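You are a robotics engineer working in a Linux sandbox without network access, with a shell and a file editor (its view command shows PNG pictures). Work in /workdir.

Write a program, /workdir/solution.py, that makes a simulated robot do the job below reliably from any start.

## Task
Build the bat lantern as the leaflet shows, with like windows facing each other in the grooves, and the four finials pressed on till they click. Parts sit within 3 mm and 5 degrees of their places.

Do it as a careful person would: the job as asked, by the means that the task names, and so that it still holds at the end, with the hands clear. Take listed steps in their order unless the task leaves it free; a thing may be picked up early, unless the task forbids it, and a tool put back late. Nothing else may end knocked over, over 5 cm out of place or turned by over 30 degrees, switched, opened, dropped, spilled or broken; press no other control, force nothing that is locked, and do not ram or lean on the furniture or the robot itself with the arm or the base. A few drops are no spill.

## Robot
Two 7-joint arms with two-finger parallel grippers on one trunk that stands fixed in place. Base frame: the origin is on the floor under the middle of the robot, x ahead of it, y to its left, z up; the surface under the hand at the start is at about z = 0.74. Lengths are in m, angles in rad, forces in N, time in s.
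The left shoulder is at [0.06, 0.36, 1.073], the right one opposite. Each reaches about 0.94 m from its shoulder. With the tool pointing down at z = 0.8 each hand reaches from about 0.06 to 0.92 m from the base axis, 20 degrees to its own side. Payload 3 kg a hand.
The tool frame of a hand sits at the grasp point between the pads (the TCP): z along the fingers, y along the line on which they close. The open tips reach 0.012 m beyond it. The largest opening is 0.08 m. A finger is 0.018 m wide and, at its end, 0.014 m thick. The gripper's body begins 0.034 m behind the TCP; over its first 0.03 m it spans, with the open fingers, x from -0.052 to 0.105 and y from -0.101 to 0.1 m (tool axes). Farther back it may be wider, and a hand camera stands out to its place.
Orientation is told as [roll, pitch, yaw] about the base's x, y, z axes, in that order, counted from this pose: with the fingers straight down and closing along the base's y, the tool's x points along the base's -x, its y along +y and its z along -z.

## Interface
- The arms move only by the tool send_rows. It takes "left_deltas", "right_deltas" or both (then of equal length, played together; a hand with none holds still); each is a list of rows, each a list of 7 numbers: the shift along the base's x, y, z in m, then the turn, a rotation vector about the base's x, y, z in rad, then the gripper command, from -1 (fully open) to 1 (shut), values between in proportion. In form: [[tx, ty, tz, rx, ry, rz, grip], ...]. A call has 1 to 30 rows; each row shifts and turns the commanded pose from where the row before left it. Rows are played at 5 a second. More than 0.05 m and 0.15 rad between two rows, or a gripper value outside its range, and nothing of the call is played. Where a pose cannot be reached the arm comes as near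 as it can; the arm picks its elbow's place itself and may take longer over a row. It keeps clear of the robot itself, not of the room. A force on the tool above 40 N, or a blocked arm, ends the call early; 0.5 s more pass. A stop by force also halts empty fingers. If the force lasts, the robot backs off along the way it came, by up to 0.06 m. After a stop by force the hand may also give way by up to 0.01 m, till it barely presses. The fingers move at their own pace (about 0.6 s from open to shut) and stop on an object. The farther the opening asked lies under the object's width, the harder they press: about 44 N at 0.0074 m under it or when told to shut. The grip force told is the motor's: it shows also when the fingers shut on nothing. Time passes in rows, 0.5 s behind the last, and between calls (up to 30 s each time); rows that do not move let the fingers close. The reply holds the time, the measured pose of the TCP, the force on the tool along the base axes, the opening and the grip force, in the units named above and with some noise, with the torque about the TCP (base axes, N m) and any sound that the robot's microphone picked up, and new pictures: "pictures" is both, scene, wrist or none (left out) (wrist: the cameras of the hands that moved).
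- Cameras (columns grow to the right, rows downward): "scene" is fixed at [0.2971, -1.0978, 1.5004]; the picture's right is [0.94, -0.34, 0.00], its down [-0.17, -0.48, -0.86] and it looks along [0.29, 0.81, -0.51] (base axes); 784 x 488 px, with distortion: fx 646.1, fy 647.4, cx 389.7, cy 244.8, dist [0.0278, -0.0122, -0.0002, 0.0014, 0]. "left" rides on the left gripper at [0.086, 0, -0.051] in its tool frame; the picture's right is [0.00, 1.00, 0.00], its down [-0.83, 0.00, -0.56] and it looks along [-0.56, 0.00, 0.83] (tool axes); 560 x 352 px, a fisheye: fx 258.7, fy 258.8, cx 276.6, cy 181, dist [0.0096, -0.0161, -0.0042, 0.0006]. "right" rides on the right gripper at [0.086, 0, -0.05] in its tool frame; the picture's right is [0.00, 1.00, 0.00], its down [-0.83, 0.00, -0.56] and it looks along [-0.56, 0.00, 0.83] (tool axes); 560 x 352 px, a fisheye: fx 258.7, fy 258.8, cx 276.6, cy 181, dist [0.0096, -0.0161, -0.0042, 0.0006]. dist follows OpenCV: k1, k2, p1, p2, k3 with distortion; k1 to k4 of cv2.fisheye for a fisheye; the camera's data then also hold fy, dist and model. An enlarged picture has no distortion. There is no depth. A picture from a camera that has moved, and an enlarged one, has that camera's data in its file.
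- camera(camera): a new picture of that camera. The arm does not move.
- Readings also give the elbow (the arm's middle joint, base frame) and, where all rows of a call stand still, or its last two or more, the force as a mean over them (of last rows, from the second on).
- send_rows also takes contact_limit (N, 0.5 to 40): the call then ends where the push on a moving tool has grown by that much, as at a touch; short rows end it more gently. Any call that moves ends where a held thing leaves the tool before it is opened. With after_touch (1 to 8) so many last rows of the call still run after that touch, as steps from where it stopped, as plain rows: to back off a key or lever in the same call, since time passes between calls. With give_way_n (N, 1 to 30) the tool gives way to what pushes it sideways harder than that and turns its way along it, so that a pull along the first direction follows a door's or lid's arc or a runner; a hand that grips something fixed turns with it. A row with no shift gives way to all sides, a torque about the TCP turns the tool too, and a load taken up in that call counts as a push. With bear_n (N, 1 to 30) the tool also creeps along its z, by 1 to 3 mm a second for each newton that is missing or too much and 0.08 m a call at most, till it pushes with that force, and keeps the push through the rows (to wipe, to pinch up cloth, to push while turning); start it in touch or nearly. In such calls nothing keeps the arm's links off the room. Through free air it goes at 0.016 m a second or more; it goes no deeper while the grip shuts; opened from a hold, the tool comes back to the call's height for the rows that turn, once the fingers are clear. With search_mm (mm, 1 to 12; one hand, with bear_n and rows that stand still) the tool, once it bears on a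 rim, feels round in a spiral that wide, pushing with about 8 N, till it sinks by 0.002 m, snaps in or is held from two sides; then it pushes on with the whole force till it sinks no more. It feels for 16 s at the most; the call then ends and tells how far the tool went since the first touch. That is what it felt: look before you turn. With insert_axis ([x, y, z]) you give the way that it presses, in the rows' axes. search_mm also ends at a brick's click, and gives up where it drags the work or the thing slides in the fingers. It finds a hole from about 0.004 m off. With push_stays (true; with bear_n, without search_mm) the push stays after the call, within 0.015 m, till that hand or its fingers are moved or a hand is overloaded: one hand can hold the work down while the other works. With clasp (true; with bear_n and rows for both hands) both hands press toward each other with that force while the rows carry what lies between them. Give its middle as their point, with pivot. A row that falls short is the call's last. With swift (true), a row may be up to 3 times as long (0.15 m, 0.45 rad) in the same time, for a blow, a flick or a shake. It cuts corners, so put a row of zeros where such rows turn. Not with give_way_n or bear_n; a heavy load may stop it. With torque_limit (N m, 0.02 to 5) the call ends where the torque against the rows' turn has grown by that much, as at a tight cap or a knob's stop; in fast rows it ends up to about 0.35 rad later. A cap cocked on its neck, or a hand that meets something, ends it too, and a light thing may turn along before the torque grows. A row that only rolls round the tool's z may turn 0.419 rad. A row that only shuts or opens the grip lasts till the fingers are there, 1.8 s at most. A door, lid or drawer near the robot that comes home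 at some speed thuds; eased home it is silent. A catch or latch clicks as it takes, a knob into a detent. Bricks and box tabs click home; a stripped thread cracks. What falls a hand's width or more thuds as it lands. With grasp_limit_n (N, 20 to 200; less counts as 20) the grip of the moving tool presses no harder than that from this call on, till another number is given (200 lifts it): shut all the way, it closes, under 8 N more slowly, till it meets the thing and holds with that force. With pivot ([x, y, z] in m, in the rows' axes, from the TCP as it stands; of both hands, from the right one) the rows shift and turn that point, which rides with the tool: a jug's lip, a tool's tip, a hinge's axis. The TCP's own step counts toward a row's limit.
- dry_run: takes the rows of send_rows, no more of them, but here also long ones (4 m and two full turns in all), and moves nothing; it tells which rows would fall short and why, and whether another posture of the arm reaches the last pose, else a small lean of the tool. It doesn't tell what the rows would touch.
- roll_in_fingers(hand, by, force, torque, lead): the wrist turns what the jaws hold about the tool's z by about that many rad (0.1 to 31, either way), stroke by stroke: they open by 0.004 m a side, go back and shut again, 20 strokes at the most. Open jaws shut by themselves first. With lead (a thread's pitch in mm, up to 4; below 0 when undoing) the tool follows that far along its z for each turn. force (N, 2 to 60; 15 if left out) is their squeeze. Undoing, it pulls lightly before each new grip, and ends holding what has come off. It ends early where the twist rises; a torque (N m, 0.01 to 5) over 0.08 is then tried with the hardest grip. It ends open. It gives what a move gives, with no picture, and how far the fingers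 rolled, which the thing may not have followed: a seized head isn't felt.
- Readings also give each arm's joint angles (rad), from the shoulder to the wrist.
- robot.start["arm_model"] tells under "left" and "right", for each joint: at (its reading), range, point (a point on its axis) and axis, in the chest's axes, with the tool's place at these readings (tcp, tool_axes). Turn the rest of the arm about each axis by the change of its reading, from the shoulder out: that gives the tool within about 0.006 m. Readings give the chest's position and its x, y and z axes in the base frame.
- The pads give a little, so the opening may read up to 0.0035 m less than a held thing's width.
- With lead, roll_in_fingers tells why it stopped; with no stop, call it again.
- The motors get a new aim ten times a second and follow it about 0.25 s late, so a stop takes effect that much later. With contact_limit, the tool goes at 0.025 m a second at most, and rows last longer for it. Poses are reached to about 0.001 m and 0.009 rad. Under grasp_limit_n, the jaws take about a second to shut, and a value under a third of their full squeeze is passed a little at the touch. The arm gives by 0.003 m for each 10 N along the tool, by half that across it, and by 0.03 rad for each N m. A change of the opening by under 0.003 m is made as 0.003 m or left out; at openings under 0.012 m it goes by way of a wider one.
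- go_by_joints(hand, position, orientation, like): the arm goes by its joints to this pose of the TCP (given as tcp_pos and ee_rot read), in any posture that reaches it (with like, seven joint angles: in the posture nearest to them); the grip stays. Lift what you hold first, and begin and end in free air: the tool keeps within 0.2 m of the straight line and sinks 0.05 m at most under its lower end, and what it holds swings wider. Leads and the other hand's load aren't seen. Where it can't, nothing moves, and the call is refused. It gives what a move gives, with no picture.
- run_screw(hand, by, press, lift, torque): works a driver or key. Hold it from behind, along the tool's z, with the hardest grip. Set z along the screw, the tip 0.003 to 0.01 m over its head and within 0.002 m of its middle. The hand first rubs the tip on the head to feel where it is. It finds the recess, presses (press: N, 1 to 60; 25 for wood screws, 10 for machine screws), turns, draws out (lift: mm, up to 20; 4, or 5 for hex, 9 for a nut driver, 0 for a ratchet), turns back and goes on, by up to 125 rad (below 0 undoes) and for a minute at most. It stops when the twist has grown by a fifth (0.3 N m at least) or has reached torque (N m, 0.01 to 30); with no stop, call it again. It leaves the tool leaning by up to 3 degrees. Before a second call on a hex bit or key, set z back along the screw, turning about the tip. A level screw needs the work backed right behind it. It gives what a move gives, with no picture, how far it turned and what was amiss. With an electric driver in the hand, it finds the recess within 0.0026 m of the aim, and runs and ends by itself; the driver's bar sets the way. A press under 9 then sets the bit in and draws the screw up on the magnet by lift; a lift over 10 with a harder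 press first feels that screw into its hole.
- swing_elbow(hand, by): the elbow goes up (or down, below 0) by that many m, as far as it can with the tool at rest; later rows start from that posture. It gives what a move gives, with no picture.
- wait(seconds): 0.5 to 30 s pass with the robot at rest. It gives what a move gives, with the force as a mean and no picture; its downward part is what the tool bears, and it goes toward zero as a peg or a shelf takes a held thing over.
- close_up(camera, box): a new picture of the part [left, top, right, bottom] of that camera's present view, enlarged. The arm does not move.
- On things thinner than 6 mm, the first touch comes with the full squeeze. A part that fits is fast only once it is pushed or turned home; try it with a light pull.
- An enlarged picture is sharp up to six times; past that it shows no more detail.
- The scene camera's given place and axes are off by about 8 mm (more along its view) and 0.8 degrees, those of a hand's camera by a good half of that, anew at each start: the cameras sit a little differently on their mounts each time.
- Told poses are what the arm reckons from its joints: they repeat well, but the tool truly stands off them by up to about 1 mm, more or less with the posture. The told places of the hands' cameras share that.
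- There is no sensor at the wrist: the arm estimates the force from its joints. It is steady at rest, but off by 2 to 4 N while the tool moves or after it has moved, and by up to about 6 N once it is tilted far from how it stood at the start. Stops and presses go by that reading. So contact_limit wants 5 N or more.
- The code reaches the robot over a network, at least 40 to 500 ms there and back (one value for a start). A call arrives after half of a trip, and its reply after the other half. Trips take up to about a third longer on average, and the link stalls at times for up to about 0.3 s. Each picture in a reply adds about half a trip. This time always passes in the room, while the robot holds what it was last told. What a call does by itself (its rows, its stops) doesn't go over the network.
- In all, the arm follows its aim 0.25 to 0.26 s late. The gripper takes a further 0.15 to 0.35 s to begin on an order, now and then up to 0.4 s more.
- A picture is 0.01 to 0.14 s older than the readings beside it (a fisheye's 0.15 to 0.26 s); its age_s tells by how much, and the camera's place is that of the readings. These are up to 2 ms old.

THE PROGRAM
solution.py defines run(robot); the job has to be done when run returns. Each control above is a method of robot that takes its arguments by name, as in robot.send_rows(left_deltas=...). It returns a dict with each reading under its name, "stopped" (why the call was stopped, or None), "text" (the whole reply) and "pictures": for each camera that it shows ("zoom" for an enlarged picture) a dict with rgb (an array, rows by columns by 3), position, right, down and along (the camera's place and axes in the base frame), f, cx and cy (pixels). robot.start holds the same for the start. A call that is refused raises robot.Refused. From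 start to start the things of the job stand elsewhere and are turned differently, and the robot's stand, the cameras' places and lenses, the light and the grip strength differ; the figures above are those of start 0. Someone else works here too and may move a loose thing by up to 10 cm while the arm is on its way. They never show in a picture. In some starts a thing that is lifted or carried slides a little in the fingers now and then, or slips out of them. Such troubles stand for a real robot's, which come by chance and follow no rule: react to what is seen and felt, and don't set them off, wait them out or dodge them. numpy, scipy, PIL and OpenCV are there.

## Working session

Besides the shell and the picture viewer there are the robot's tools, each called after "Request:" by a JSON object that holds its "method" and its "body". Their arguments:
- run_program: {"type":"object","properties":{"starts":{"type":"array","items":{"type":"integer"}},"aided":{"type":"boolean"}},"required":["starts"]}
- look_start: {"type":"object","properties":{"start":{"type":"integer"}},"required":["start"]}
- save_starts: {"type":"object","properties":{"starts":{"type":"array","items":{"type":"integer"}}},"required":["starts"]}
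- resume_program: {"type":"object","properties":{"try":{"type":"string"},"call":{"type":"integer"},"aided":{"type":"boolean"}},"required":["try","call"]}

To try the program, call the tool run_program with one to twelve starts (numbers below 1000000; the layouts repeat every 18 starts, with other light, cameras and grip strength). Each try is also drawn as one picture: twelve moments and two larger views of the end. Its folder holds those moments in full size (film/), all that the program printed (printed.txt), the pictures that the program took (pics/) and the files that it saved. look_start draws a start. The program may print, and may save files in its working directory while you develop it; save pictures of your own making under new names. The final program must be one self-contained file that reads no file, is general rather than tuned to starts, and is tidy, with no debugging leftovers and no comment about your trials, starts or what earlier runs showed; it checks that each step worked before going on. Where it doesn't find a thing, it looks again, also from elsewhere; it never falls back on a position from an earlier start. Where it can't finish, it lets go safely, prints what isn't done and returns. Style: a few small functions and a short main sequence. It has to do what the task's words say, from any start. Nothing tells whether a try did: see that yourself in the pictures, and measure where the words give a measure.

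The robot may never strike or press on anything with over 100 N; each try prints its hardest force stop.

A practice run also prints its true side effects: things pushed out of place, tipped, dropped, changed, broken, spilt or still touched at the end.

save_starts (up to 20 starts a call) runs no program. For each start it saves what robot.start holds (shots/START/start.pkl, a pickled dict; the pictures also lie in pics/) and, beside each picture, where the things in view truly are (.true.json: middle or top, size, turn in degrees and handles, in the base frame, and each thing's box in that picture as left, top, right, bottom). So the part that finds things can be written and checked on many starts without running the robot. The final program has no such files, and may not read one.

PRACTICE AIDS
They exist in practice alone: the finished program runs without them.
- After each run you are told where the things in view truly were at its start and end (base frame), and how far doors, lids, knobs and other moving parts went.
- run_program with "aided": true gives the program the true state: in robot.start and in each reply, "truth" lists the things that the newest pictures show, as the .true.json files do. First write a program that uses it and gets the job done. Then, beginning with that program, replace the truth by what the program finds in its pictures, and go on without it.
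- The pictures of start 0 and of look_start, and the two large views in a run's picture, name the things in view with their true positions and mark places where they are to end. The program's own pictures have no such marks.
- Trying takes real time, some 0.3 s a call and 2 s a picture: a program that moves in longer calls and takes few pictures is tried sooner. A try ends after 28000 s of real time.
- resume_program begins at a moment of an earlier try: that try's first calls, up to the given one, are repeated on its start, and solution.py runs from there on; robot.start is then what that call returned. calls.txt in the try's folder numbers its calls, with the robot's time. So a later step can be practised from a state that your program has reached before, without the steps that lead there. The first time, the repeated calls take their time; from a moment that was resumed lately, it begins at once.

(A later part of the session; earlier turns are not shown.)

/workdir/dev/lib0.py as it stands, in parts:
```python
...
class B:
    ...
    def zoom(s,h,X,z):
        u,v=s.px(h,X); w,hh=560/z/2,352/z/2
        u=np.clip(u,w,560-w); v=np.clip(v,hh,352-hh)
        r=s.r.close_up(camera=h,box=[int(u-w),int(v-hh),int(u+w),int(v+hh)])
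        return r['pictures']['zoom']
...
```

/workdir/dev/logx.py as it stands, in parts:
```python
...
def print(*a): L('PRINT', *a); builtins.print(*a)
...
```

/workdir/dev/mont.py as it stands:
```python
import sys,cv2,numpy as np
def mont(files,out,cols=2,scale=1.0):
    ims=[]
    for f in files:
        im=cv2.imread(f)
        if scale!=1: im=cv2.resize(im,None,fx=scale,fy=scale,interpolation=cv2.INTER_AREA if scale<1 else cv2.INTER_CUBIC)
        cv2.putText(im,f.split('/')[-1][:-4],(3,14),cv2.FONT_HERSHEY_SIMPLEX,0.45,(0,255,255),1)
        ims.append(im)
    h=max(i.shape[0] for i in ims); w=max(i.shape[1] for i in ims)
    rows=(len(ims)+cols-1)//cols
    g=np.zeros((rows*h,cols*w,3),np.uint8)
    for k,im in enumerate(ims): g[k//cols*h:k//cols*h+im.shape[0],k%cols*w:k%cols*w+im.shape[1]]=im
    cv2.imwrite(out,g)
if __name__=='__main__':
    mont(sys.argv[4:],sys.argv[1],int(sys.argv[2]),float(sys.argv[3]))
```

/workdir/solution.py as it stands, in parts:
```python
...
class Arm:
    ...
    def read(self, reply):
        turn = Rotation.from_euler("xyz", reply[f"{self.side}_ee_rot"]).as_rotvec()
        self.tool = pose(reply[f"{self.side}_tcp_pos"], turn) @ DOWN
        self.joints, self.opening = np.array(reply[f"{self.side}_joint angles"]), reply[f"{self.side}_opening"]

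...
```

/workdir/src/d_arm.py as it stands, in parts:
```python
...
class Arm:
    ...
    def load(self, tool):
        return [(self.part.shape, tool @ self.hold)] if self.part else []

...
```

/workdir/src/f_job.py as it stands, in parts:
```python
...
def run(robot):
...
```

Request:
{"method": "run_program", "body": {"starts": [128,129,130,131,132,133,134,135,136,137,138,139]}}

```text
start 128: the program ran to its end; ended at 1023 s after 508 calls; force stops 0; side effects: none; picture: runs/041_start128/film.png
truly, at the start (base frame, m): lantern base middle [0.657, -0.065, 0.754], turned -97.0 degrees; pillar candle middle [0.563, 0.003, 0.775], turned 70.0 degrees; grooved post middle [0.678, 0.169, 0.804], turned -97.0 degrees; bat window middle [0.676, -0.219, 0.791], turned -97.0 degrees; grooved post middle [0.669, 0.1, 0.804], turned -97.0 degrees; bat window middle [0.746, -0.228, 0.791], turned -97.0 degrees; grooved post middle [0.752, 0.159, 0.804], turned -97.0 degrees; star window middle [0.662, -0.328, 0.791], turned -97.0 degrees; grooved post middle [0.743, 0.09, 0.804], turned -97.0 degrees; star window middle [0.732, -0.337, 0.791], turned -97.0 degrees; top frame middle [0.578, -0.206, 0.758], turned -97.0 degrees; lantern roof middle [0.71, -0.44, 0.771], turned 115.0 degrees; finial middle [0.704, 0.056, 0.753], turned 22.0 degrees; finial middle [0.663, 0.018, 0.753], turned -44.0 degrees; finial middle [0.776, 0.022, 0.753], turned 34.0 degrees; finial middle [0.754, -0.156, 0.753], turned 41.0 degrees
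truly, at the end (base frame, m): lantern base middle [0.658, -0.069, 0.754], turned -98.0 degrees; pillar candle middle [0.659, -0.068, 0.785], turned 73.0 degrees; grooved post middle [0.613, -0.102, 0.811], turned -100.0 degrees; bat window middle [0.698, -0.074, 0.807], turned -98.0 degrees; grooved post middle [0.692, -0.114, 0.811], turned -100.0 degrees; bat window middle [0.619, -0.063, 0.807], turned -98.0 degrees; grooved post middle [0.624, -0.023, 0.811], turned -99.0 degrees; star window middle [0.664, -0.029, 0.807], turned 172.0 degrees; grooved post middle [0.704, -0.035, 0.811], turned 172.0 degrees; star window middle [0.652, -0.108, 0.807], turned 172.0 degrees; top frame middle [0.658, -0.068, 0.857], turned -98.0 degrees; lantern roof middle [0.658, -0.069, 0.879], turned -8.0 degrees; finial middle [0.692, -0.114, 0.871], turned 13.0 degrees; finial middle [0.624, -0.023, 0.871], turned -54.0 degrees; finial middle [0.613, -0.102, 0.871], turned 103.0 degrees; finial middle [0.704, -0.035, 0.871], turned 120.0 degrees
The lantern is built.

start 129: the program ran to its end; ended at 1307 s after 530 calls; force stops 0; side effects: none; picture: runs/041_start129/film.png
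truly, at the start (base frame, m): lantern base middle [0.76, 0.07, 0.754], turned -90.0 degrees; pillar candle middle [0.871, 0.336, 0.775], turned 145.0 degrees; grooved post middle [0.75, 0.305, 0.804], turned -90.0 degrees; bat window middle [0.799, -0.08, 0.791], turned -90.0 degrees; grooved post middle [0.75, 0.235, 0.804], turned -90.0 degrees; bat window middle [0.869, -0.08, 0.791], turned -90.0 degrees; grooved post middle [0.825, 0.305, 0.804], turned -90.0 degrees; star window middle [0.799, -0.19, 0.791], turned -90.0 degrees; grooved post middle [0.825, 0.235, 0.804], turned -90.0 degrees; star window middle [0.869, -0.19, 0.791], turned -90.0 degrees; top frame middle [0.7, -0.08, 0.758], turned -90.0 degrees; lantern roof middle [0.803, -0.288, 0.771], turned -126.0 degrees; finial middle [0.816, 0.272, 0.753], turned 58.0 degrees; finial middle [0.61, 0.278, 0.747], turned 103.0 degrees; finial middle [0.642, 0.339, 0.753], turned 7.0 degrees; finial middle [0.772, 0.27, 0.753], turned 23.0 degrees
truly, at the end (base frame, m): lantern base middle [0.76, 0.07, 0.754], turned -90.0 degrees; pillar candle middle [0.761, 0.07, 0.785], turned -121.0 degrees; grooved post middle [0.721, 0.03, 0.811], turned -89.0 degrees; bat window middle [0.8, 0.071, 0.807], turned -90.0 degrees; grooved post middle [0.8, 0.031, 0.811], turned -90.0 degrees; bat window middle [0.72, 0.07, 0.807], turned -90.0 degrees; grooved post middle [0.72, 0.11, 0.811], turned -90.0 degrees; star window middle [0.76, 0.11, 0.807], turned -180.0 degrees; grooved post middle [0.8, 0.111, 0.811], turned -90.0 degrees; star window middle [0.76, 0.03, 0.807], turned 0.0 degrees; top frame middle [0.761, 0.071, 0.857], turned -90.0 degrees; lantern roof middle [0.761, 0.071, 0.88], turned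 -90.0 degrees; finial middle [0.801, 0.111, 0.871], turned -70.0 degrees; finial middle [0.8, 0.031, 0.871], turned 162.0 degrees; finial middle [0.72, 0.03, 0.871], turned -64.0 degrees; finial middle [0.72, 0.11, 0.871], turned -119.0 degrees
the right arm cannot reach that far
The lantern is built.

start 130: the program ran to its end; ended at 988 s after 498 calls; force stops 0; side effects: none; picture: runs/041_start130/film.png
truly, at the start (base frame, m): lantern base middle [0.66, -0.08, 0.754], turned -90.0 degrees; pillar candle middle [0.54, 0.054, 0.775], turned 58.0 degrees; grooved post middle [0.65, 0.155, 0.804], turned -90.0 degrees; bat window middle [0.699, -0.23, 0.791], turned -90.0 degrees; grooved post middle [0.65, 0.085, 0.804], turned -90.0 degrees; bat window middle [0.769, -0.23, 0.791], turned -90.0 degrees; grooved post middle [0.725, 0.155, 0.804], turned -90.0 degrees; star window middle [0.699, -0.34, 0.791], turned -90.0 degrees; grooved post middle [0.725, 0.085, 0.804], turned -90.0 degrees; star window middle [0.769, -0.34, 0.791], turned -90.0 degrees; top frame middle [0.6, -0.23, 0.758], turned -90.0 degrees; lantern roof middle [0.638, -0.37, 0.771], turned -172.0 degrees; finial middle [0.812, 0.046, 0.753], turned -37.0 degrees; finial middle [0.685, 0.307, 0.747], turned 111.0 degrees; finial middle [0.528, -0.018, 0.753], turned 54.0 degrees; finial middle [0.703, 0.227, 0.753], turned 18.0 degrees
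truly, at the end (base frame, m): lantern base middle [0.655, -0.082, 0.754], turned -89.0 degrees; pillar candle middle [0.655, -0.083, 0.785], turned 60.0 degrees; grooved post middle [0.615, -0.123, 0.811], turned -89.0 degrees; bat window middle [0.695, -0.082, 0.807], turned -89.0 degrees; grooved post middle [0.696, -0.122, 0.811], turned -89.0 degrees; bat window middle [0.615, -0.083, 0.807], turned -89.0 degrees; grooved post middle [0.614, -0.043, 0.811], turned -88.0 degrees; star window middle [0.654, -0.042, 0.807], turned -179.0 degrees; grooved post middle [0.694, -0.042, 0.811], turned -179.0 degrees; star window middle [0.656, -0.123, 0.807], turned -179.0 degrees; top frame middle [0.655, -0.082, 0.857], turned 1.0 degrees; lantern roof middle [0.655, -0.083, 0.879], turned -179.0 degrees; finial middle [0.694, -0.042, 0.871], turned 48.0 degrees; finial middle [0.615, -0.123, 0.871], turned -121.0 degrees; finial middle [0.696, -0.121, 0.872], turned 167.0 degrees; finial middle [0.614, -0.043, 0.871], turned 72.0 degrees
the top frame slipped out of the fingers
The lantern is built.

start 131: the program ran to its end; ended at 1084 s after 521 calls; force stops 0; side effects: none; picture: runs/041_start131/film.png
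truly, at the start (base frame, m): lantern base middle [0.696, 0.019, 0.754], turned -90.0 degrees; pillar candle middle [0.603, 0.396, 0.772], turned 5.0 degrees; grooved post middle [0.686, 0.254, 0.804], turned -90.0 degrees; bat window middle [0.736, -0.131, 0.791], turned -90.0 degrees; grooved post middle [0.686, 0.184, 0.804], turned -90.0 degrees; bat window middle [0.807, -0.131, 0.791], turned -90.0 degrees; grooved post middle [0.761, 0.254, 0.804], turned -90.0 degrees; star window middle [0.736, -0.241, 0.791], turned -90.0 degrees; grooved post middle [0.761, 0.184, 0.804], turned -90.0 degrees; star window middle [0.807, -0.241, 0.791], turned -90.0 degrees; top frame middle [0.637, -0.132, 0.758], turned -90.0 degrees; lantern roof middle [0.64, -0.333, 0.771], turned -54.0 degrees; finial middle [0.797, 0.171, 0.753], turned -49.0 degrees; finial middle [0.603, 0.27, 0.753], turned 61.0 degrees; finial middle [0.792, 0.26, 0.753], turned -59.0 degrees; finial middle [0.669, 0.358, 0.753], turned -7.0 degrees
truly, at the end (base frame, m): lantern base middle [0.695, 0.015, 0.754], turned -90.0 degrees; grooved post middle [0.655, -0.025, 0.811], turned -89.0 degrees; grooved post middle [0.735, -0.025, 0.811], turned -90.0 degrees; bat window middle [0.655, 0.015, 0.807], turned -90.0 degrees; grooved post middle [0.655, 0.055, 0.811], turned -90.0 degrees; star window middle [0.695, 0.055, 0.807], turned -180.0 degrees; grooved post middle [0.735, 0.055, 0.811], turned -180.0 degrees; star window middle [0.695, -0.025, 0.807], turned 180.0 degrees; top frame middle [0.695, 0.016, 0.857], turned -90.0 degrees; lantern roof middle [0.695, 0.016, 0.879], turned -90.0 degrees; finial middle [0.655, -0.025, 0.871], turned -15.0 degrees; finial middle [0.735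, 0.055, 0.871], turned -30.0 degrees; finial middle [0.655, 0.055, 0.871], turned 18.0 degrees; finial middle [0.735, -0.025, 0.871], turned 81.0 degrees
the finial is not where it was seen
the fingers met something beside the finial
The lantern is built.

start 132: the program ran to its end; ended at 1134 s after 542 calls; force stops 0; side effects: none; picture: runs/041_start132/film.png
truly, at the start (base frame, m): lantern base middle [0.626, 0.048, 0.754], turned -93.0 degrees; pillar candle middle [0.683, 0.339, 0.775], turned -109.0 degrees; grooved post middle [0.626, 0.283, 0.804], turned -93.0 degrees; bat window middle [0.658, -0.104, 0.791], turned -93.0 degrees; grooved post middle [0.623, 0.213, 0.804], turned -93.0 degrees; bat window middle [0.728, -0.107, 0.791], turned -93.0 degrees; grooved post middle [0.701, 0.28, 0.804], turned -93.0 degrees; star window middle [0.653, -0.214, 0.791], turned -93.0 degrees; grooved post middle [0.698, 0.21, 0.804], turned -93.0 degrees; star window middle [0.723, -0.217, 0.791], turned -93.0 degrees; top frame middle [0.559, -0.099, 0.758], turned -93.0 degrees; lantern roof middle [0.513, -0.221, 0.771], turned -110.0 degrees; finial middle [0.547, 0.038, 0.753], turned 48.0 degrees; finial middle [0.748, 0.276, 0.753], turned -108.0 degrees; finial middle [0.512, 0.041, 0.753], turned -44.0 degrees; finial middle [0.594, 0.358, 0.753], turned 4.0 degrees
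truly, at the end (base frame, m): lantern base middle [0.627, 0.05, 0.754], turned -93.0 degrees; pillar candle middle [0.628, 0.05, 0.785], turned -31.0 degrees; grooved post middle [0.585, 0.012, 0.811], turned -93.0 degrees; bat window middle [0.667, 0.048, 0.807], turned -93.0 degrees; grooved post middle [0.665, 0.008, 0.811], turned -92.0 degrees; bat window middle [0.587, 0.051, 0.807], turned -93.0 degrees; grooved post middle [0.589, 0.092, 0.811], turned -93.0 degrees; star window middle [0.629, 0.09, 0.807], turned 177.0 degrees; grooved post middle [0.669, 0.088, 0.811], turned 177.0 degrees; star window middle [0.625, 0.01, 0.807], turned 177.0 degrees; top frame middle [0.627, 0.05, 0.857], turned -93.0 degrees; lantern roof middle [0.627, 0.05, 0.879], turned 177.0 degrees; finial middle [0.665, 0.008, 0.871], turned 73.0 degrees; finial middle [0.589, 0.092, 0.871], turned -77.0 degrees; finial middle [0.669, 0.088, 0.871], turned -85.0 degrees; finial middle [0.585, 0.012, 0.871], turned 111.0 degrees
the finial is not where it was seen
The lantern is built.

start 133: the program ran to its end; ended at 959 s after 473 calls; force stops 0; side effects: none; picture: runs/041_start133/film.png
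truly, at the start (base frame, m): lantern base middle [0.654, -0.01, 0.754], turned -87.0 degrees; pillar candle middle [0.651, 0.101, 0.775], turned -6.0 degrees; grooved post middle [0.633, 0.224, 0.804], turned -87.0 degrees; bat window middle [0.702, -0.158, 0.791], turned -87.0 degrees; grooved post middle [0.636, 0.154, 0.804], turned -87.0 degrees; bat window middle [0.772, -0.154, 0.791], turned -87.0 degrees; grooved post middle [0.708, 0.228, 0.804], turned -87.0 degrees; star window middle [0.707, -0.268, 0.791], turned -87.0 degrees; grooved post middle [0.711, 0.158, 0.804], turned -87.0 degrees; star window middle [0.775, -0.264, 0.791], turned -87.0 degrees; top frame middle [0.601, -0.163, 0.758], turned -87.0 degrees; lantern roof middle [0.671, -0.374, 0.771], turned -126.0 degrees; finial middle [0.687, 0.272, 0.753], turned 72.0 degrees; finial middle [0.735, 0.085, 0.753], turned -1.0 degrees; finial middle [0.672, 0.324, 0.753], turned -45.0 degrees; finial middle [0.764, 0.309, 0.753], turned 13.0 degrees
truly, at the end (base frame, m): lantern base middle [0.655, -0.01, 0.754], turned -87.0 degrees; pillar candle middle [0.655, -0.01, 0.785], turned -40.0 degrees; grooved post middle [0.617, -0.053, 0.811], turned -87.0 degrees; bat window middle [0.695, -0.009, 0.807], turned -87.0 degrees; grooved post middle [0.697, -0.048, 0.811], turned -87.0 degrees; bat window middle [0.615, -0.013, 0.807], turned 93.0 degrees; grooved post middle [0.613, 0.027, 0.811], turned -87.0 degrees; star window middle [0.653, 0.03, 0.807], turned -177.0 degrees; grooved post middle [0.693, 0.032, 0.811], turned -177.0 degrees; star window middle [0.657, -0.051, 0.807], turned -177.0 degrees; top frame middle [0.655, -0.011, 0.857], turned -87.0 degrees; lantern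 roof middle [0.654, -0.011, 0.879], turned -177.0 degrees; finial middle [0.693, 0.032, 0.871], turned 20.0 degrees; finial middle [0.697, -0.048, 0.871], turned 16.0 degrees; finial middle [0.613, 0.027, 0.871], turned 20.0 degrees; finial middle [0.617, -0.053, 0.871], turned 53.0 degrees
the bat window has moved
The lantern is built.

start 134: the program ran to its end; ended at 1026 s after 523 calls; force stops 0; side effects: none; picture: runs/041_start134/film.png
truly, at the start (base frame, m): lantern base middle [0.634, 0.028, 0.754], turned -88.0 degrees; pillar candle middle [0.731, 0.084, 0.775], turned 73.0 degrees; grooved post middle [0.616, 0.262, 0.804], turned -88.0 degrees; bat window middle [0.679, -0.121, 0.791], turned -88.0 degrees; grooved post middle [0.618, 0.192, 0.804], turned -88.0 degrees; bat window middle [0.749, -0.118, 0.791], turned -88.0 degrees; grooved post middle [0.691, 0.265, 0.804], turned -88.0 degrees; star window middle [0.683, -0.231, 0.791], turned -88.0 degrees; grooved post middle [0.693, 0.195, 0.804], turned -88.0 degrees; star window middle [0.753, -0.228, 0.791], turned -88.0 degrees; top frame middle [0.58, -0.124, 0.758], turned -88.0 degrees; lantern roof middle [0.529, -0.263, 0.771], turned 163.0 degrees; finial middle [0.772, 0.277, 0.753], turned -28.0 degrees; finial middle [0.648, 0.149, 0.753], turned -3.0 degrees; finial middle [0.531, -0.049, 0.753], turned -26.0 degrees; finial middle [0.537, 0.307, 0.753], turned 51.0 degrees
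truly, at the end (base frame, m): lantern base middle [0.633, 0.025, 0.754], turned -87.0 degrees; grooved post middle [0.595, -0.017, 0.811], turned -87.0 degrees; bat window middle [0.673, 0.027, 0.807], turned -87.0 degrees; grooved post middle [0.676, -0.012, 0.811], turned -88.0 degrees; bat window middle [0.593, 0.023, 0.807], turned -87.0 degrees; grooved post middle [0.591, 0.063, 0.811], turned -88.0 degrees; star window middle [0.631, 0.065, 0.807], turned -177.0 degrees; grooved post middle [0.671, 0.068, 0.811], turned -177.0 degrees; star window middle [0.635, -0.015, 0.807], turned -177.0 degrees; top frame middle [0.633, 0.025, 0.857], turned -87.0 degrees; lantern roof middle [0.633, 0.025, 0.88], turned 93.0 degrees; finial middle [0.591, 0.063, 0.871], turned 12.0 degrees; finial middle [0.676, -0.012, 0.871], turned -22.0 degrees; finial middle [0.671, 0.068, 0.871], turned 77.0 degrees; finial middle [0.595, -0.017, 0.871], turned -26.0 degrees
the finial did not stay where it was put
The lantern is built.

start 135: the program ran to its end; ended at 1098 s after 546 calls; force stops 0; side effects: none; picture: runs/041_start135/film.png
truly, at the start (base frame, m): lantern base middle [0.589, -0.114, 0.754], turned -97.0 degrees; pillar candle middle [0.704, 0.199, 0.775], turned 176.0 degrees; grooved post middle [0.606, 0.121, 0.804], turned -97.0 degrees; bat window middle [0.611, -0.267, 0.791], turned -97.0 degrees; grooved post middle [0.598, 0.051, 0.804], turned -97.0 degrees; bat window middle [0.681, -0.275, 0.791], turned -97.0 degrees; grooved post middle [0.681, 0.112, 0.804], turned -97.0 degrees; star window middle [0.598, -0.376, 0.791], turned -97.0 degrees; grooved post middle [0.673, 0.043, 0.804], turned -97.0 degrees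; star window middle [0.668, -0.385, 0.791], turned -97.0 degrees; top frame middle [0.513, -0.256, 0.758], turned -97.0 degrees; lantern roof middle [0.401, -0.354, 0.769], turned 79.0 degrees; finial middle [0.517, -0.008, 0.753], turned -72.0 degrees; finial middle [0.762, 0.098, 0.753], turned -23.0 degrees; finial middle [0.667, -0.167, 0.753], turned -56.0 degrees; finial middle [0.645, 0.237, 0.753], turned 13.0 degrees
truly, at the end (base frame, m): lantern base middle [0.591, -0.112, 0.754], turned -97.0 degrees; pillar candle middle [0.591, -0.112, 0.785], turned -166.0 degrees; grooved post middle [0.547, -0.147, 0.811], turned -97.0 degrees; bat window middle [0.631, -0.117, 0.807], turned -97.0 degrees; grooved post middle [0.626, -0.157, 0.811], turned -97.0 degrees; bat window middle [0.551, -0.108, 0.807], turned 83.0 degrees; grooved post middle [0.557, -0.068, 0.811], turned -96.0 degrees; star window middle [0.596, -0.073, 0.807], turned 173.0 degrees; grooved post middle [0.636, -0.078, 0.811], turned -7.0 degrees; star window middle [0.587, -0.152, 0.807], turned 173.0 degrees; top frame middle [0.591, -0.112, 0.857], turned 173.0 degrees; lantern roof middle [0.591, -0.112, 0.879], turned 83.0 degrees; finial middle [0.626, -0.157, 0.871], turned 1.0 degrees; finial middle [0.547, -0.147, 0.871], turned 60.0 degrees; finial middle [0.636, -0.078, 0.871], turned 7.0 degrees; finial middle [0.556, -0.068, 0.871], turned -2.0 degrees
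the bat window did not stay where it was put
The lantern is built.

start 136: the program ran to its end; ended at 1166 s after 526 calls; force stops 0; side effects: none; picture: runs/041_start136/film.png
truly, at the start (base frame, m): lantern base middle [0.66, -0.03, 0.754], turned -90.0 degrees; pillar candle middle [0.767, -0.003, 0.775], turned -21.0 degrees; grooved post middle [0.65, 0.205, 0.804], turned -90.0 degrees; bat window middle [0.699, -0.18, 0.791], turned -90.0 degrees; grooved post middle [0.65, 0.135, 0.804], turned -90.0 degrees; bat window middle [0.77, -0.18, 0.791], turned -90.0 degrees; grooved post middle [0.725, 0.205, 0.804], turned -90.0 degrees; star window middle [0.699, -0.29, 0.791], turned -90.0 degrees; grooved post middle [0.725, 0.135, 0.804], turned -90.0 degrees; star window middle [0.77, -0.29, 0.791], turned -90.0 degrees; top frame middle [0.6, -0.18, 0.758], turned -90.0 degrees; lantern roof middle [0.556, -0.307, 0.771], turned 160.0 degrees; finial middle [0.504, 0.181, 0.747], turned 127.0 degrees; finial middle [0.668, 0.081, 0.753], turned 33.0 degrees; finial middle [0.762, 0.188, 0.753], turned -34.0 degrees; finial middle [0.579, -0.077, 0.753], turned 44.0 degrees
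truly, at the end (base frame, m): lantern base middle [0.661, -0.029, 0.754], turned -90.0 degrees; pillar candle middle [0.661, -0.029, 0.785], turned -13.0 degrees; grooved post middle [0.621, -0.069, 0.811], turned -90.0 degrees; bat window middle [0.701, -0.029, 0.807], turned -90.0 degrees; grooved post middle [0.701, -0.069, 0.811], turned -90.0 degrees; bat window middle [0.621, -0.028, 0.807], turned -90.0 degrees; grooved post middle [0.621, 0.011, 0.811], turned -91.0 degrees; star window middle [0.661, 0.012, 0.807], turned 180.0 degrees; grooved post middle [0.701, 0.011, 0.811], turned 180.0 degrees; star window middle [0.662, -0.069, 0.807], turned 180.0 degrees; top frame middle [0.661, -0.028, 0.857], turned -90.0 degrees; lantern roof middle [0.661, -0.028, 0.88], turned 90.0 degrees; finial middle [0.621, -0.069, 0.871], turned -111.0 degrees; finial middle [0.701, -0.069, 0.871], turned 97.0 degrees; finial middle [0.621, 0.011, 0.871], turned -17.0 degrees; finial middle [0.702, 0.011, 0.871], turned 112.0 degrees
the finial has not clicked
the finial has not clicked
The lantern is built.

start 137: the program ran to its end; ended at 1115 s after 535 calls; force stops 0; side effects: none; picture: runs/041_start137/film.png
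truly, at the start (base frame, m): lantern base middle [0.731, -0.053, 0.754], turned -93.0 degrees; pillar candle middle [0.611, 0.089, 0.775], turned -84.0 degrees; grooved post middle [0.734, 0.183, 0.804], turned -93.0 degrees; bat window middle [0.762, -0.205, 0.791], turned -93.0 degrees; grooved post middle [0.73, 0.113, 0.804], turned -93.0 degrees; bat window middle [0.832, -0.208, 0.791], turned -93.0 degrees; grooved post middle [0.809, 0.178, 0.804], turned -93.0 degrees; star window middle [0.756, -0.314, 0.791], turned -93.0 degrees; grooved post middle [0.805, 0.109, 0.804], turned -93.0 degrees; star window middle [0.826, -0.318, 0.791], turned -93.0 degrees; top frame middle [0.663, -0.199, 0.758], turned -93.0 degrees; lantern roof middle [0.724, -0.43, 0.77], turned 42.0 degrees; finial middle [0.772, 0.026, 0.753], turned -34.0 degrees; finial middle [0.831, 0.285, 0.753], turned 1.0 degrees; finial middle [0.833, -0.01, 0.753], turned -69.0 degrees; finial middle [0.681, 0.233, 0.753], turned -63.0 degrees
truly, at the end (base frame, m): lantern base middle [0.731, -0.052, 0.754], turned -93.0 degrees; grooved post middle [0.689, -0.09, 0.811], turned -93.0 degrees; grooved post middle [0.769, -0.094, 0.811], turned -92.0 degrees; bat window middle [0.691, -0.05, 0.807], turned -93.0 degrees; grooved post middle [0.693, -0.01, 0.811], turned -93.0 degrees; star window middle [0.733, -0.012, 0.807], turned 177.0 degrees; grooved post middle [0.773, -0.014, 0.811], turned -94.0 degrees; star window middle [0.729, -0.092, 0.807], turned 177.0 degrees; top frame middle [0.731, -0.052, 0.857], turned -93.0 degrees; lantern roof middle [0.731, -0.051, 0.879], turned -3.0 degrees; finial middle [0.769, -0.094, 0.871], turned 79.0 degrees; finial middle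 [0.689, -0.09, 0.871], turned 110.0 degrees; finial middle [0.773, -0.014, 0.871], turned 103.0 degrees; finial middle [0.693, -0.01, 0.871], turned -84.0 degrees
the finial is not between the fingers
The lantern is built.

start 138: the program ran to its end; ended at 1126 s after 505 calls; force stops 0; side effects: none; picture: runs/041_start138/film.png
truly, at the start (base frame, m): lantern base middle [0.671, -0.012, 0.754], turned -90.0 degrees; pillar candle middle [0.57, 0.145, 0.775], turned -144.0 degrees; grooved post middle [0.659, 0.222, 0.804], turned -90.0 degrees; bat window middle [0.71, -0.162, 0.791], turned -90.0 degrees; grooved post middle [0.66, 0.152, 0.804], turned -90.0 degrees; bat window middle [0.781, -0.162, 0.791], turned -90.0 degrees; grooved post middle [0.734, 0.223, 0.804], turned -90.0 degrees; star window middle [0.711, -0.272, 0.791], turned -90.0 degrees; grooved post middle [0.735, 0.153, 0.804], turned -90.0 degrees; star window middle [0.781, -0.272, 0.791], turned -90.0 degrees; top frame middle [0.611, -0.163, 0.758], turned -90.0 degrees; lantern roof middle [0.616, -0.377, 0.771], turned -139.0 degrees; finial middle [0.77, 0.03, 0.753], turned -56.0 degrees; finial middle [0.64, 0.277, 0.753], turned -42.0 degrees; finial middle [0.801, 0.092, 0.753], turned -41.0 degrees; finial middle [0.731, 0.07, 0.753], turned -53.0 degrees
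truly, at the end (base frame, m): lantern base middle [0.669, -0.014, 0.754], turned -89.0 degrees; pillar candle middle [0.67, -0.014, 0.785], turned -154.0 degrees; grooved post middle [0.63, -0.055, 0.811], turned -89.0 degrees; bat window middle [0.71, -0.014, 0.807], turned -89.0 degrees; grooved post middle [0.71, -0.054, 0.811], turned -89.0 degrees; bat window middle [0.629, -0.015, 0.807], turned -89.0 degrees; grooved post middle [0.629, 0.025, 0.811], turned -88.0 degrees; star window middle [0.669, 0.026, 0.807], turned -180.0 degrees; grooved post middle [0.709, 0.026, 0.811], turned 180.0 degrees; star window middle [0.67, -0.054, 0.807], turned -179.0 degrees; top frame middle [0.67, -0.014, 0.857], turned -89.0 degrees; lantern roof middle [0.67, -0.014, 0.879], turned -179.0 degrees; finial middle [0.709, 0.026, 0.871], turned 25.0 degrees; finial middle [0.629, 0.025, 0.871], turned 69.0 degrees; finial middle [0.71, -0.054, 0.871], turned 14.0 degrees; finial middle [0.63, -0.055, 0.871], turned 47.0 degrees
the finial is not where it was seen
The lantern is built.

start 139: the program ran to its end; ended at 1211 s after 544 calls; force stops 0; side effects: none; picture: runs/041_start139/film.png
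truly, at the start (base frame, m): lantern base middle [0.708, -0.058, 0.754], turned -90.0 degrees; pillar candle middle [0.822, -0.048, 0.775], turned 131.0 degrees; grooved post middle [0.697, 0.177, 0.804], turned -90.0 degrees; bat window middle [0.748, -0.208, 0.791], turned -90.0 degrees; grooved post middle [0.698, 0.107, 0.804], turned -90.0 degrees; bat window middle [0.818, -0.208, 0.791], turned -90.0 degrees; grooved post middle [0.772, 0.177, 0.804], turned -90.0 degrees; star window middle [0.749, -0.318, 0.791], turned -90.0 degrees; grooved post middle [0.773, 0.107, 0.804], turned -90.0 degrees; star window middle [0.819, -0.318, 0.791], turned -90.0 degrees; top frame middle [0.649, -0.208, 0.758], turned -90.0 degrees; lantern roof middle [0.702, -0.33, 0.771], turned 92.0 degrees; finial middle [0.6, 0.224, 0.753], turned 52.0 degrees; finial middle [0.809, 0.013, 0.753], turned 29.0 degrees; finial middle [0.727, 0.282, 0.753], turned 51.0 degrees; finial middle [0.823, 0.216, 0.753], turned -37.0 degrees
truly, at the end (base frame, m): lantern base middle [0.712, -0.054, 0.754], turned -90.0 degrees; pillar candle middle [0.712, -0.055, 0.785], turned 144.0 degrees; grooved post middle [0.672, -0.095, 0.811], turned -91.0 degrees; bat window middle [0.752, -0.054, 0.807], turned -90.0 degrees; grooved post middle [0.753, -0.094, 0.811], turned -90.0 degrees; bat window middle [0.672, -0.055, 0.807], turned -89.0 degrees; grooved post middle [0.672, -0.015, 0.811], turned -90.0 degrees; star window middle [0.712, -0.014, 0.807], turned -180.0 degrees; grooved post middle [0.752, -0.014, 0.811], turned -90.0 degrees; star window middle [0.713, -0.094, 0.807], turned -180.0 degrees; top frame middle [0.712, -0.054, 0.857], turned -90.0 degrees; lantern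 roof middle [0.712, -0.054, 0.879], turned 90.0 degrees; finial middle [0.672, -0.015, 0.871], turned 128.0 degrees; finial middle [0.753, -0.094, 0.871], turned 69.0 degrees; finial middle [0.752, -0.014, 0.871], turned 105.0 degrees; finial middle [0.672, -0.095, 0.871], turned -37.0 degrees
the finial has not clicked
the finial has not clicked
the finial has not clicked
The lantern is built.
```

```bash
cd /workdir && cmp solution.py dev/old/final_041.py && cmp solution.py runs/041_start139/solution.py && echo same; ls runs/041_start131/film runs/041_start131/pics | head -20; ls runs/041_start131/pics/*.png | wc -l; for s in $(seq 128 139); do echo -n "$s: "; grep -ci "thud" runs/041_start$s/calls.txt; done; tail -3 runs/041_start131/calls.txt
```

```text
same
runs/041_start131/film:
00_0s.png
01_37s.png
02_80s.png
03_125s.png
04_185s.png
05_272s.png
06_338s.png
07_470s.png
08_649s.png
09_805s.png
10_948s.png
11_1084s.png

runs/041_start131/pics:
000_left.json
000_left.png
000_right.json
000_right.png
000_scene.json
163
128: 0
129: 0
130: 0
131: 0
132: 0
133: 0
134: 0
135: 0
136: 0
137: 0
138: 0
139: 0
519 1075.0 s close_up
520 1078.5 s close_up
521 1084.3 s send_rows
```

View /workdir/runs/041_start131/film.png

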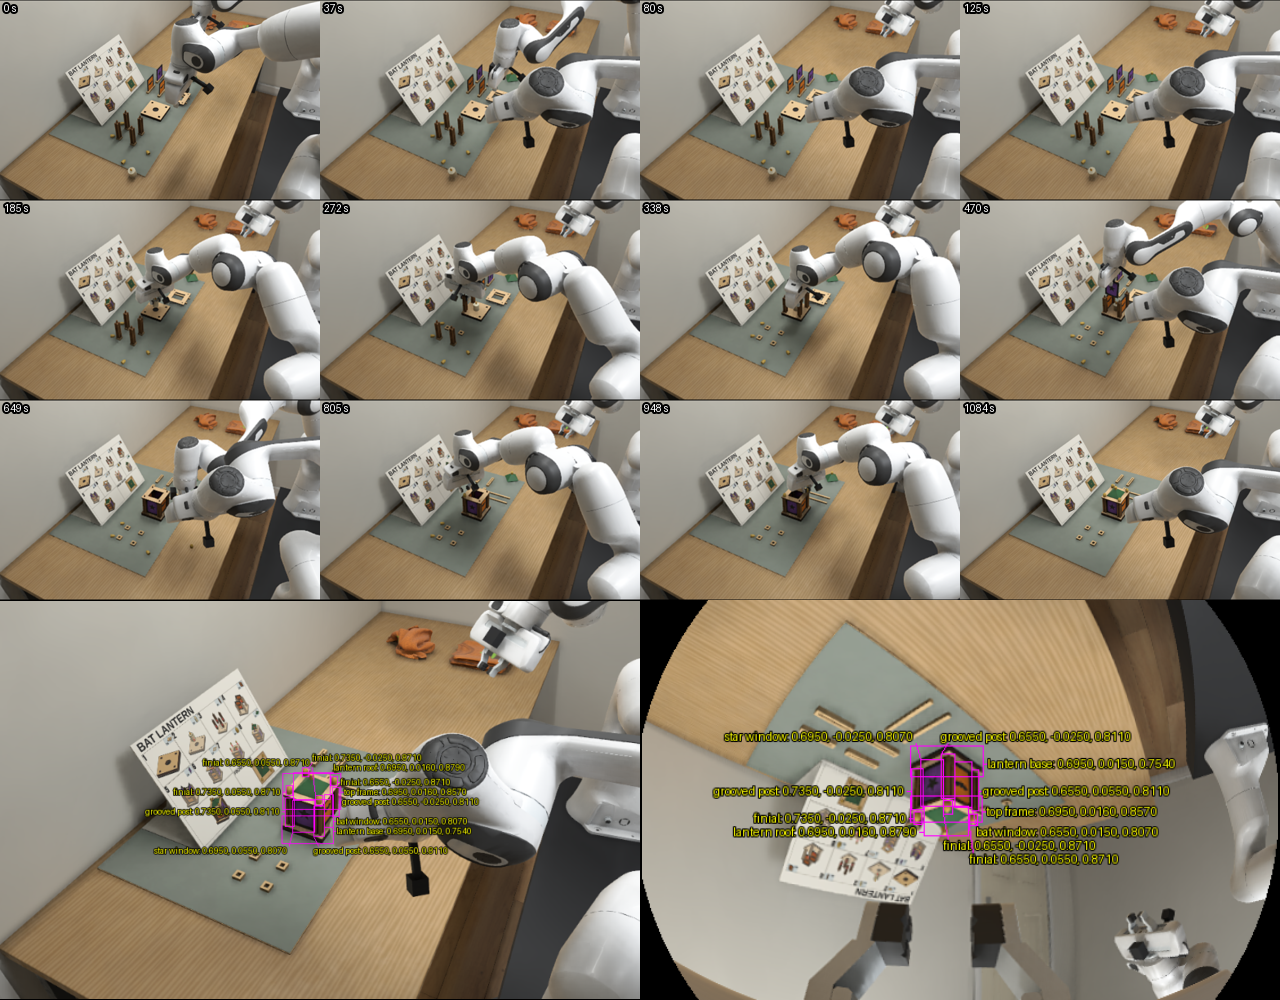

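View /workdir/runs/041_start137/film.png

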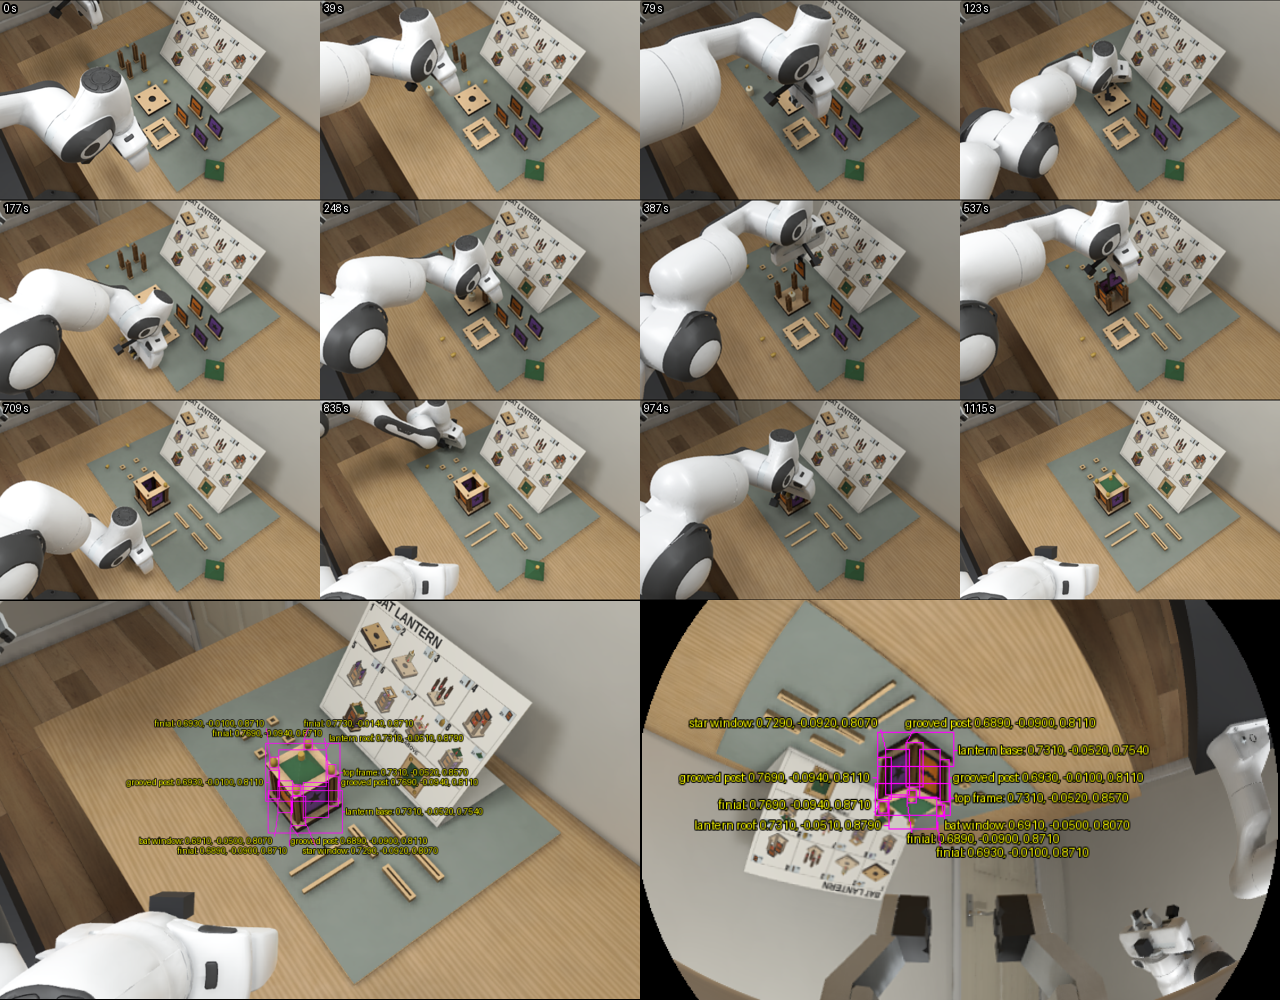

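```bash
cd /workdir && L=""; for s in 131 134 137; do L="$L $(ls runs/041_start$s/pics/*.png | tail -13 | head -6 | tr '\n' ' ')"; done; python3 dev/mont.py /tmp/m.png 6 0.45 $L; echo $L | tr ' ' '\n' | sed 's#runs/041_##' | tr '\n' ' '
```

```text
start131/pics/530_zoom.png start131/pics/531_zoom.png start131/pics/537_zoom.png start131/pics/541_zoom.png start131/pics/548_zoom.png start131/pics/549_zoom.png start134/pics/526_zoom.png start134/pics/527_zoom.png start134/pics/533_zoom.png start134/pics/537_zoom.png start134/pics/545_zoom.png start134/pics/546_zoom.png start137/pics/544_zoom.png start137/pics/545_zoom.png start137/pics/551_zoom.png start137/pics/555_zoom.png start137/pics/562_zoom.png start137/pics/563_zoom.png 
```

View /tmp/m.png

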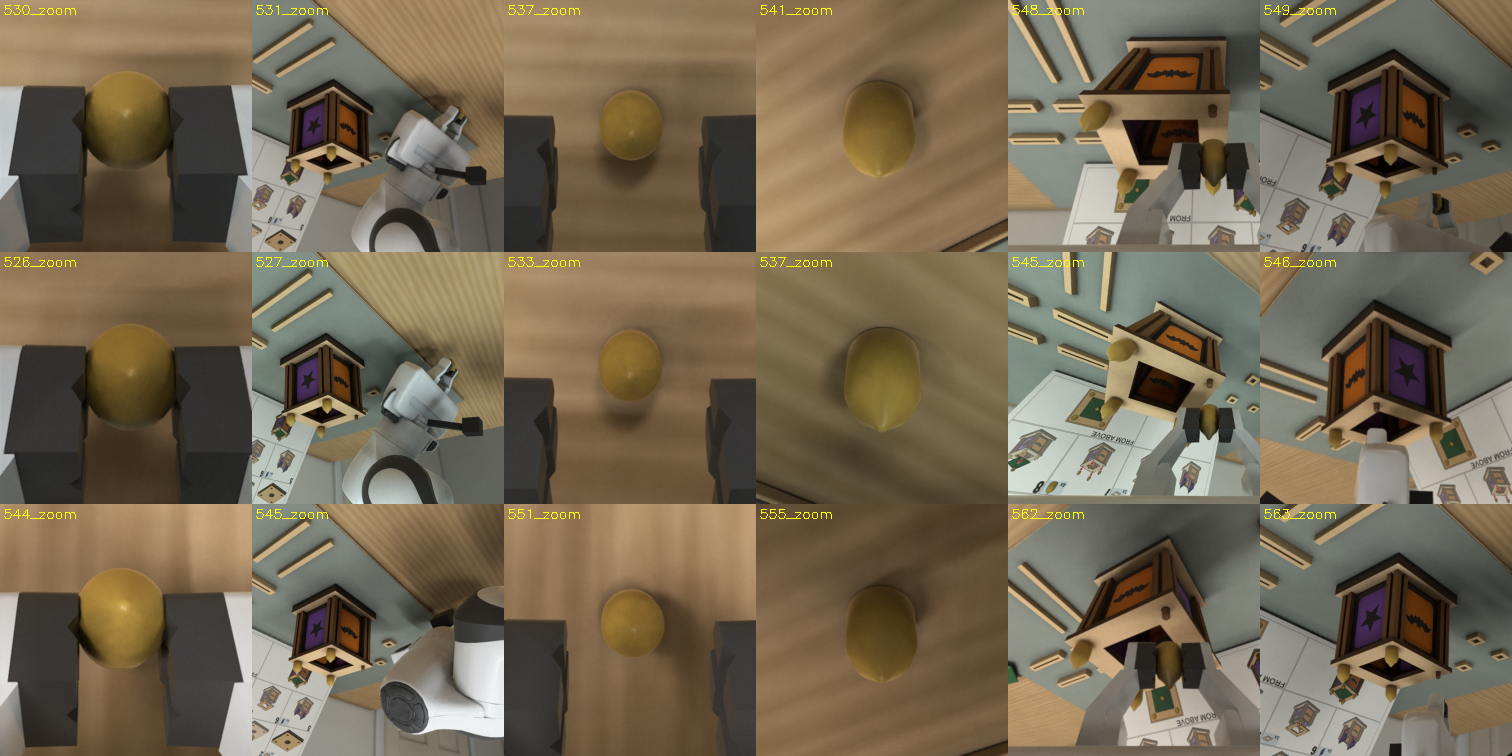

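```bash
cd /workdir && grep -n "open(\|truth\|pickle\|import os\|start 1\|start [0-9]\|trial\|TODO\|print(" solution.py; python3 - <<'E'
import ast,re
s=open('solution.py').read(); t=ast.parse(s)
names=[n.name for n in ast.walk(t) if isinstance(n,(ast.FunctionDef,ast.ClassDef))]
names+=[a.asname or a.name for n in t.body if isinstance(n,(ast.Import,ast.ImportFrom)) for a in n.names]
names+=[x.id for n in t.body if isinstance(n,ast.Assign) for g in n.targets for x in ast.walk(g) if isinstance(x,ast.Name)]
print('unused:',[n for n in names if len(re.findall(r'\b'+n+r'\b',s))<2])
E
grep -n "#" solution.py | grep -v -- "-----"
```

```text
956:def sweeps_into_open(arms, part, things, floor):
982:    for arm, tool, shift in chain(along, sweeps_into_open(arms, part, things, floor)):
1530:            print(trouble)
1536:    print("Not done: " + ", ".join(missing) if missing else "The lantern is built.")
unused: ['run']
572:WATCHPOST = np.array([0.395, 0.316])  # over which point the left hand waits while the right one works
781:SLACK = 10 * MM  # how much wider than a part the fingers open
782:CELL = 15 * MM  # the step in which ways across the table are searched
783:MAKESHIFT = 8  # grips that cost this much serve only to set a part aside
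993:SURE = 0.55  # the share of its edges that must show for a thing to count as seen
994:TURN, MOST_TRIES = 7, 40  # steps with one part before another of its kind is taken up, and before giving up
995:MOST_PRESSES = 4  # on a finial that shows in its seat but does not click
```

```bash
cd /workdir && python3 - <<'E'
import glob,json,numpy as np,cv2,subprocess
out=[]
for s,c in ((131,(0.695,0.015)),(134,(0.633,0.025)),(137,(0.731,-0.052))):
    best=[]
    for p in sorted(glob.glob(f'runs/041_start{s}/pics/*zoom.png')):
        d=json.load(open(p[:-4]+'.json')); d=d.get('camera',d)
        pos=np.array(d['position']); al=np.array(d['along'])
        if np.hypot(*(pos[:2]-c))<0.16 and pos[2]>0.9 and al[2]<-0.6:
            im=cv2.imread(p).astype(int)
            purple=((im[...,0]>im[...,1]+20)&(im[...,2]>im[...,1]+5)).mean(); orange=((im[...,2]>1.6*im[...,1])&(im[...,1]>1.6*im[...,0])&(im[...,2]>80)).mean()
            if purple>0.002 and orange>0.005: best.append(p)
    print(s,[b[-12:-9] for b in best]); out+=best[:5]
subprocess.run(['python3','dev/mont.py','/tmp/m.png','5','0.55',*out])
E
```

```text
131 ['074', '141', '208', '215', '278', '288']
134 ['115', '185', '198', '251', '265', '275', '433', '467', '478']
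137 ['154', '178', '188', '220', '294', '304', '523', '531']
```

View /tmp/m.png

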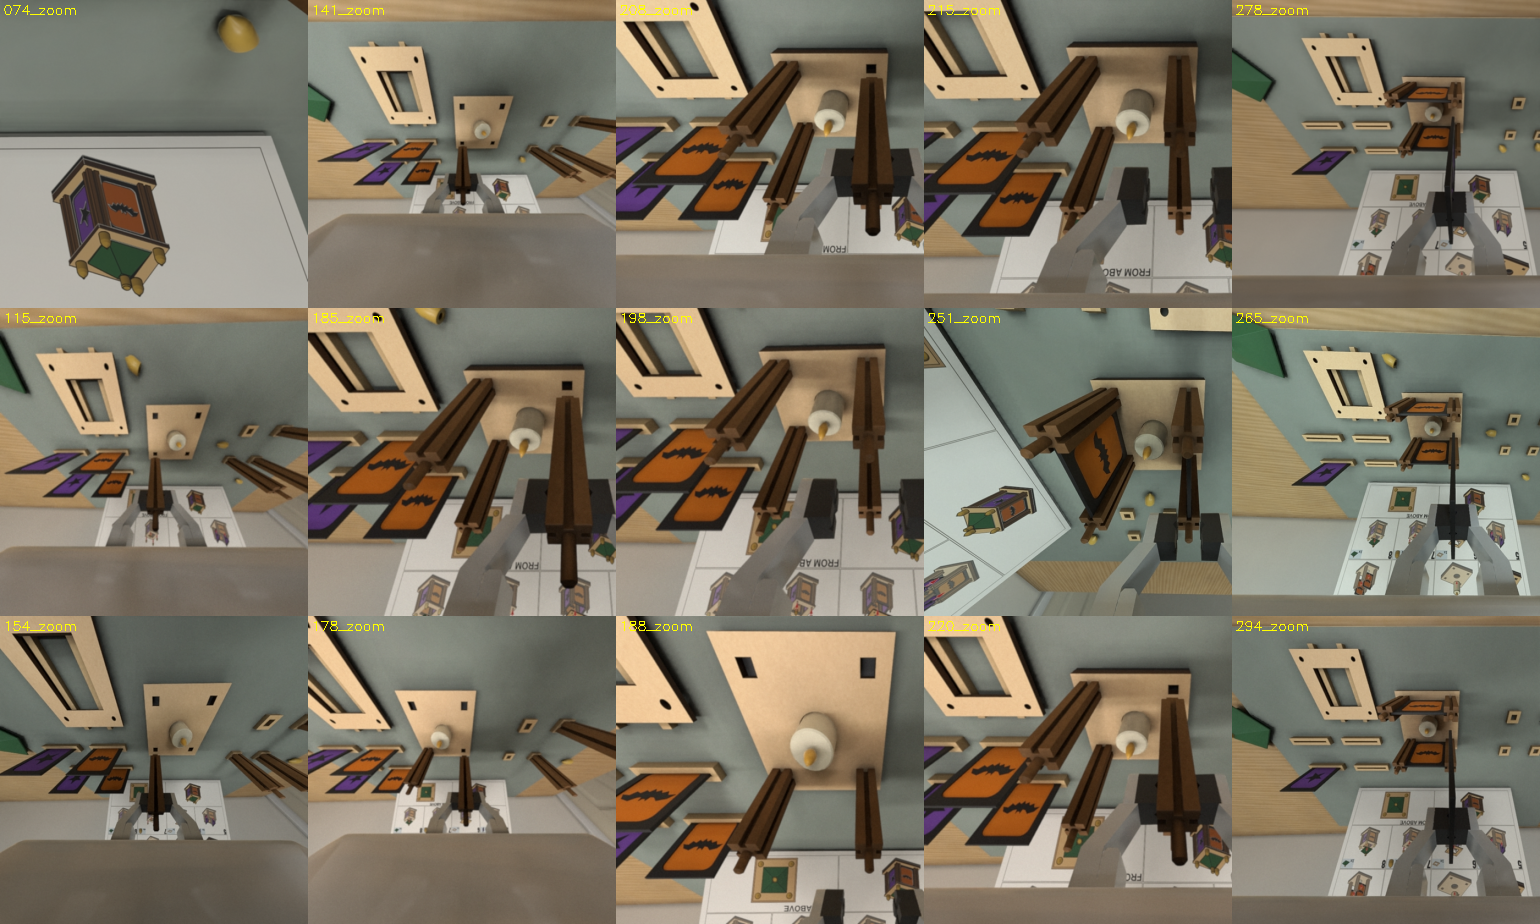

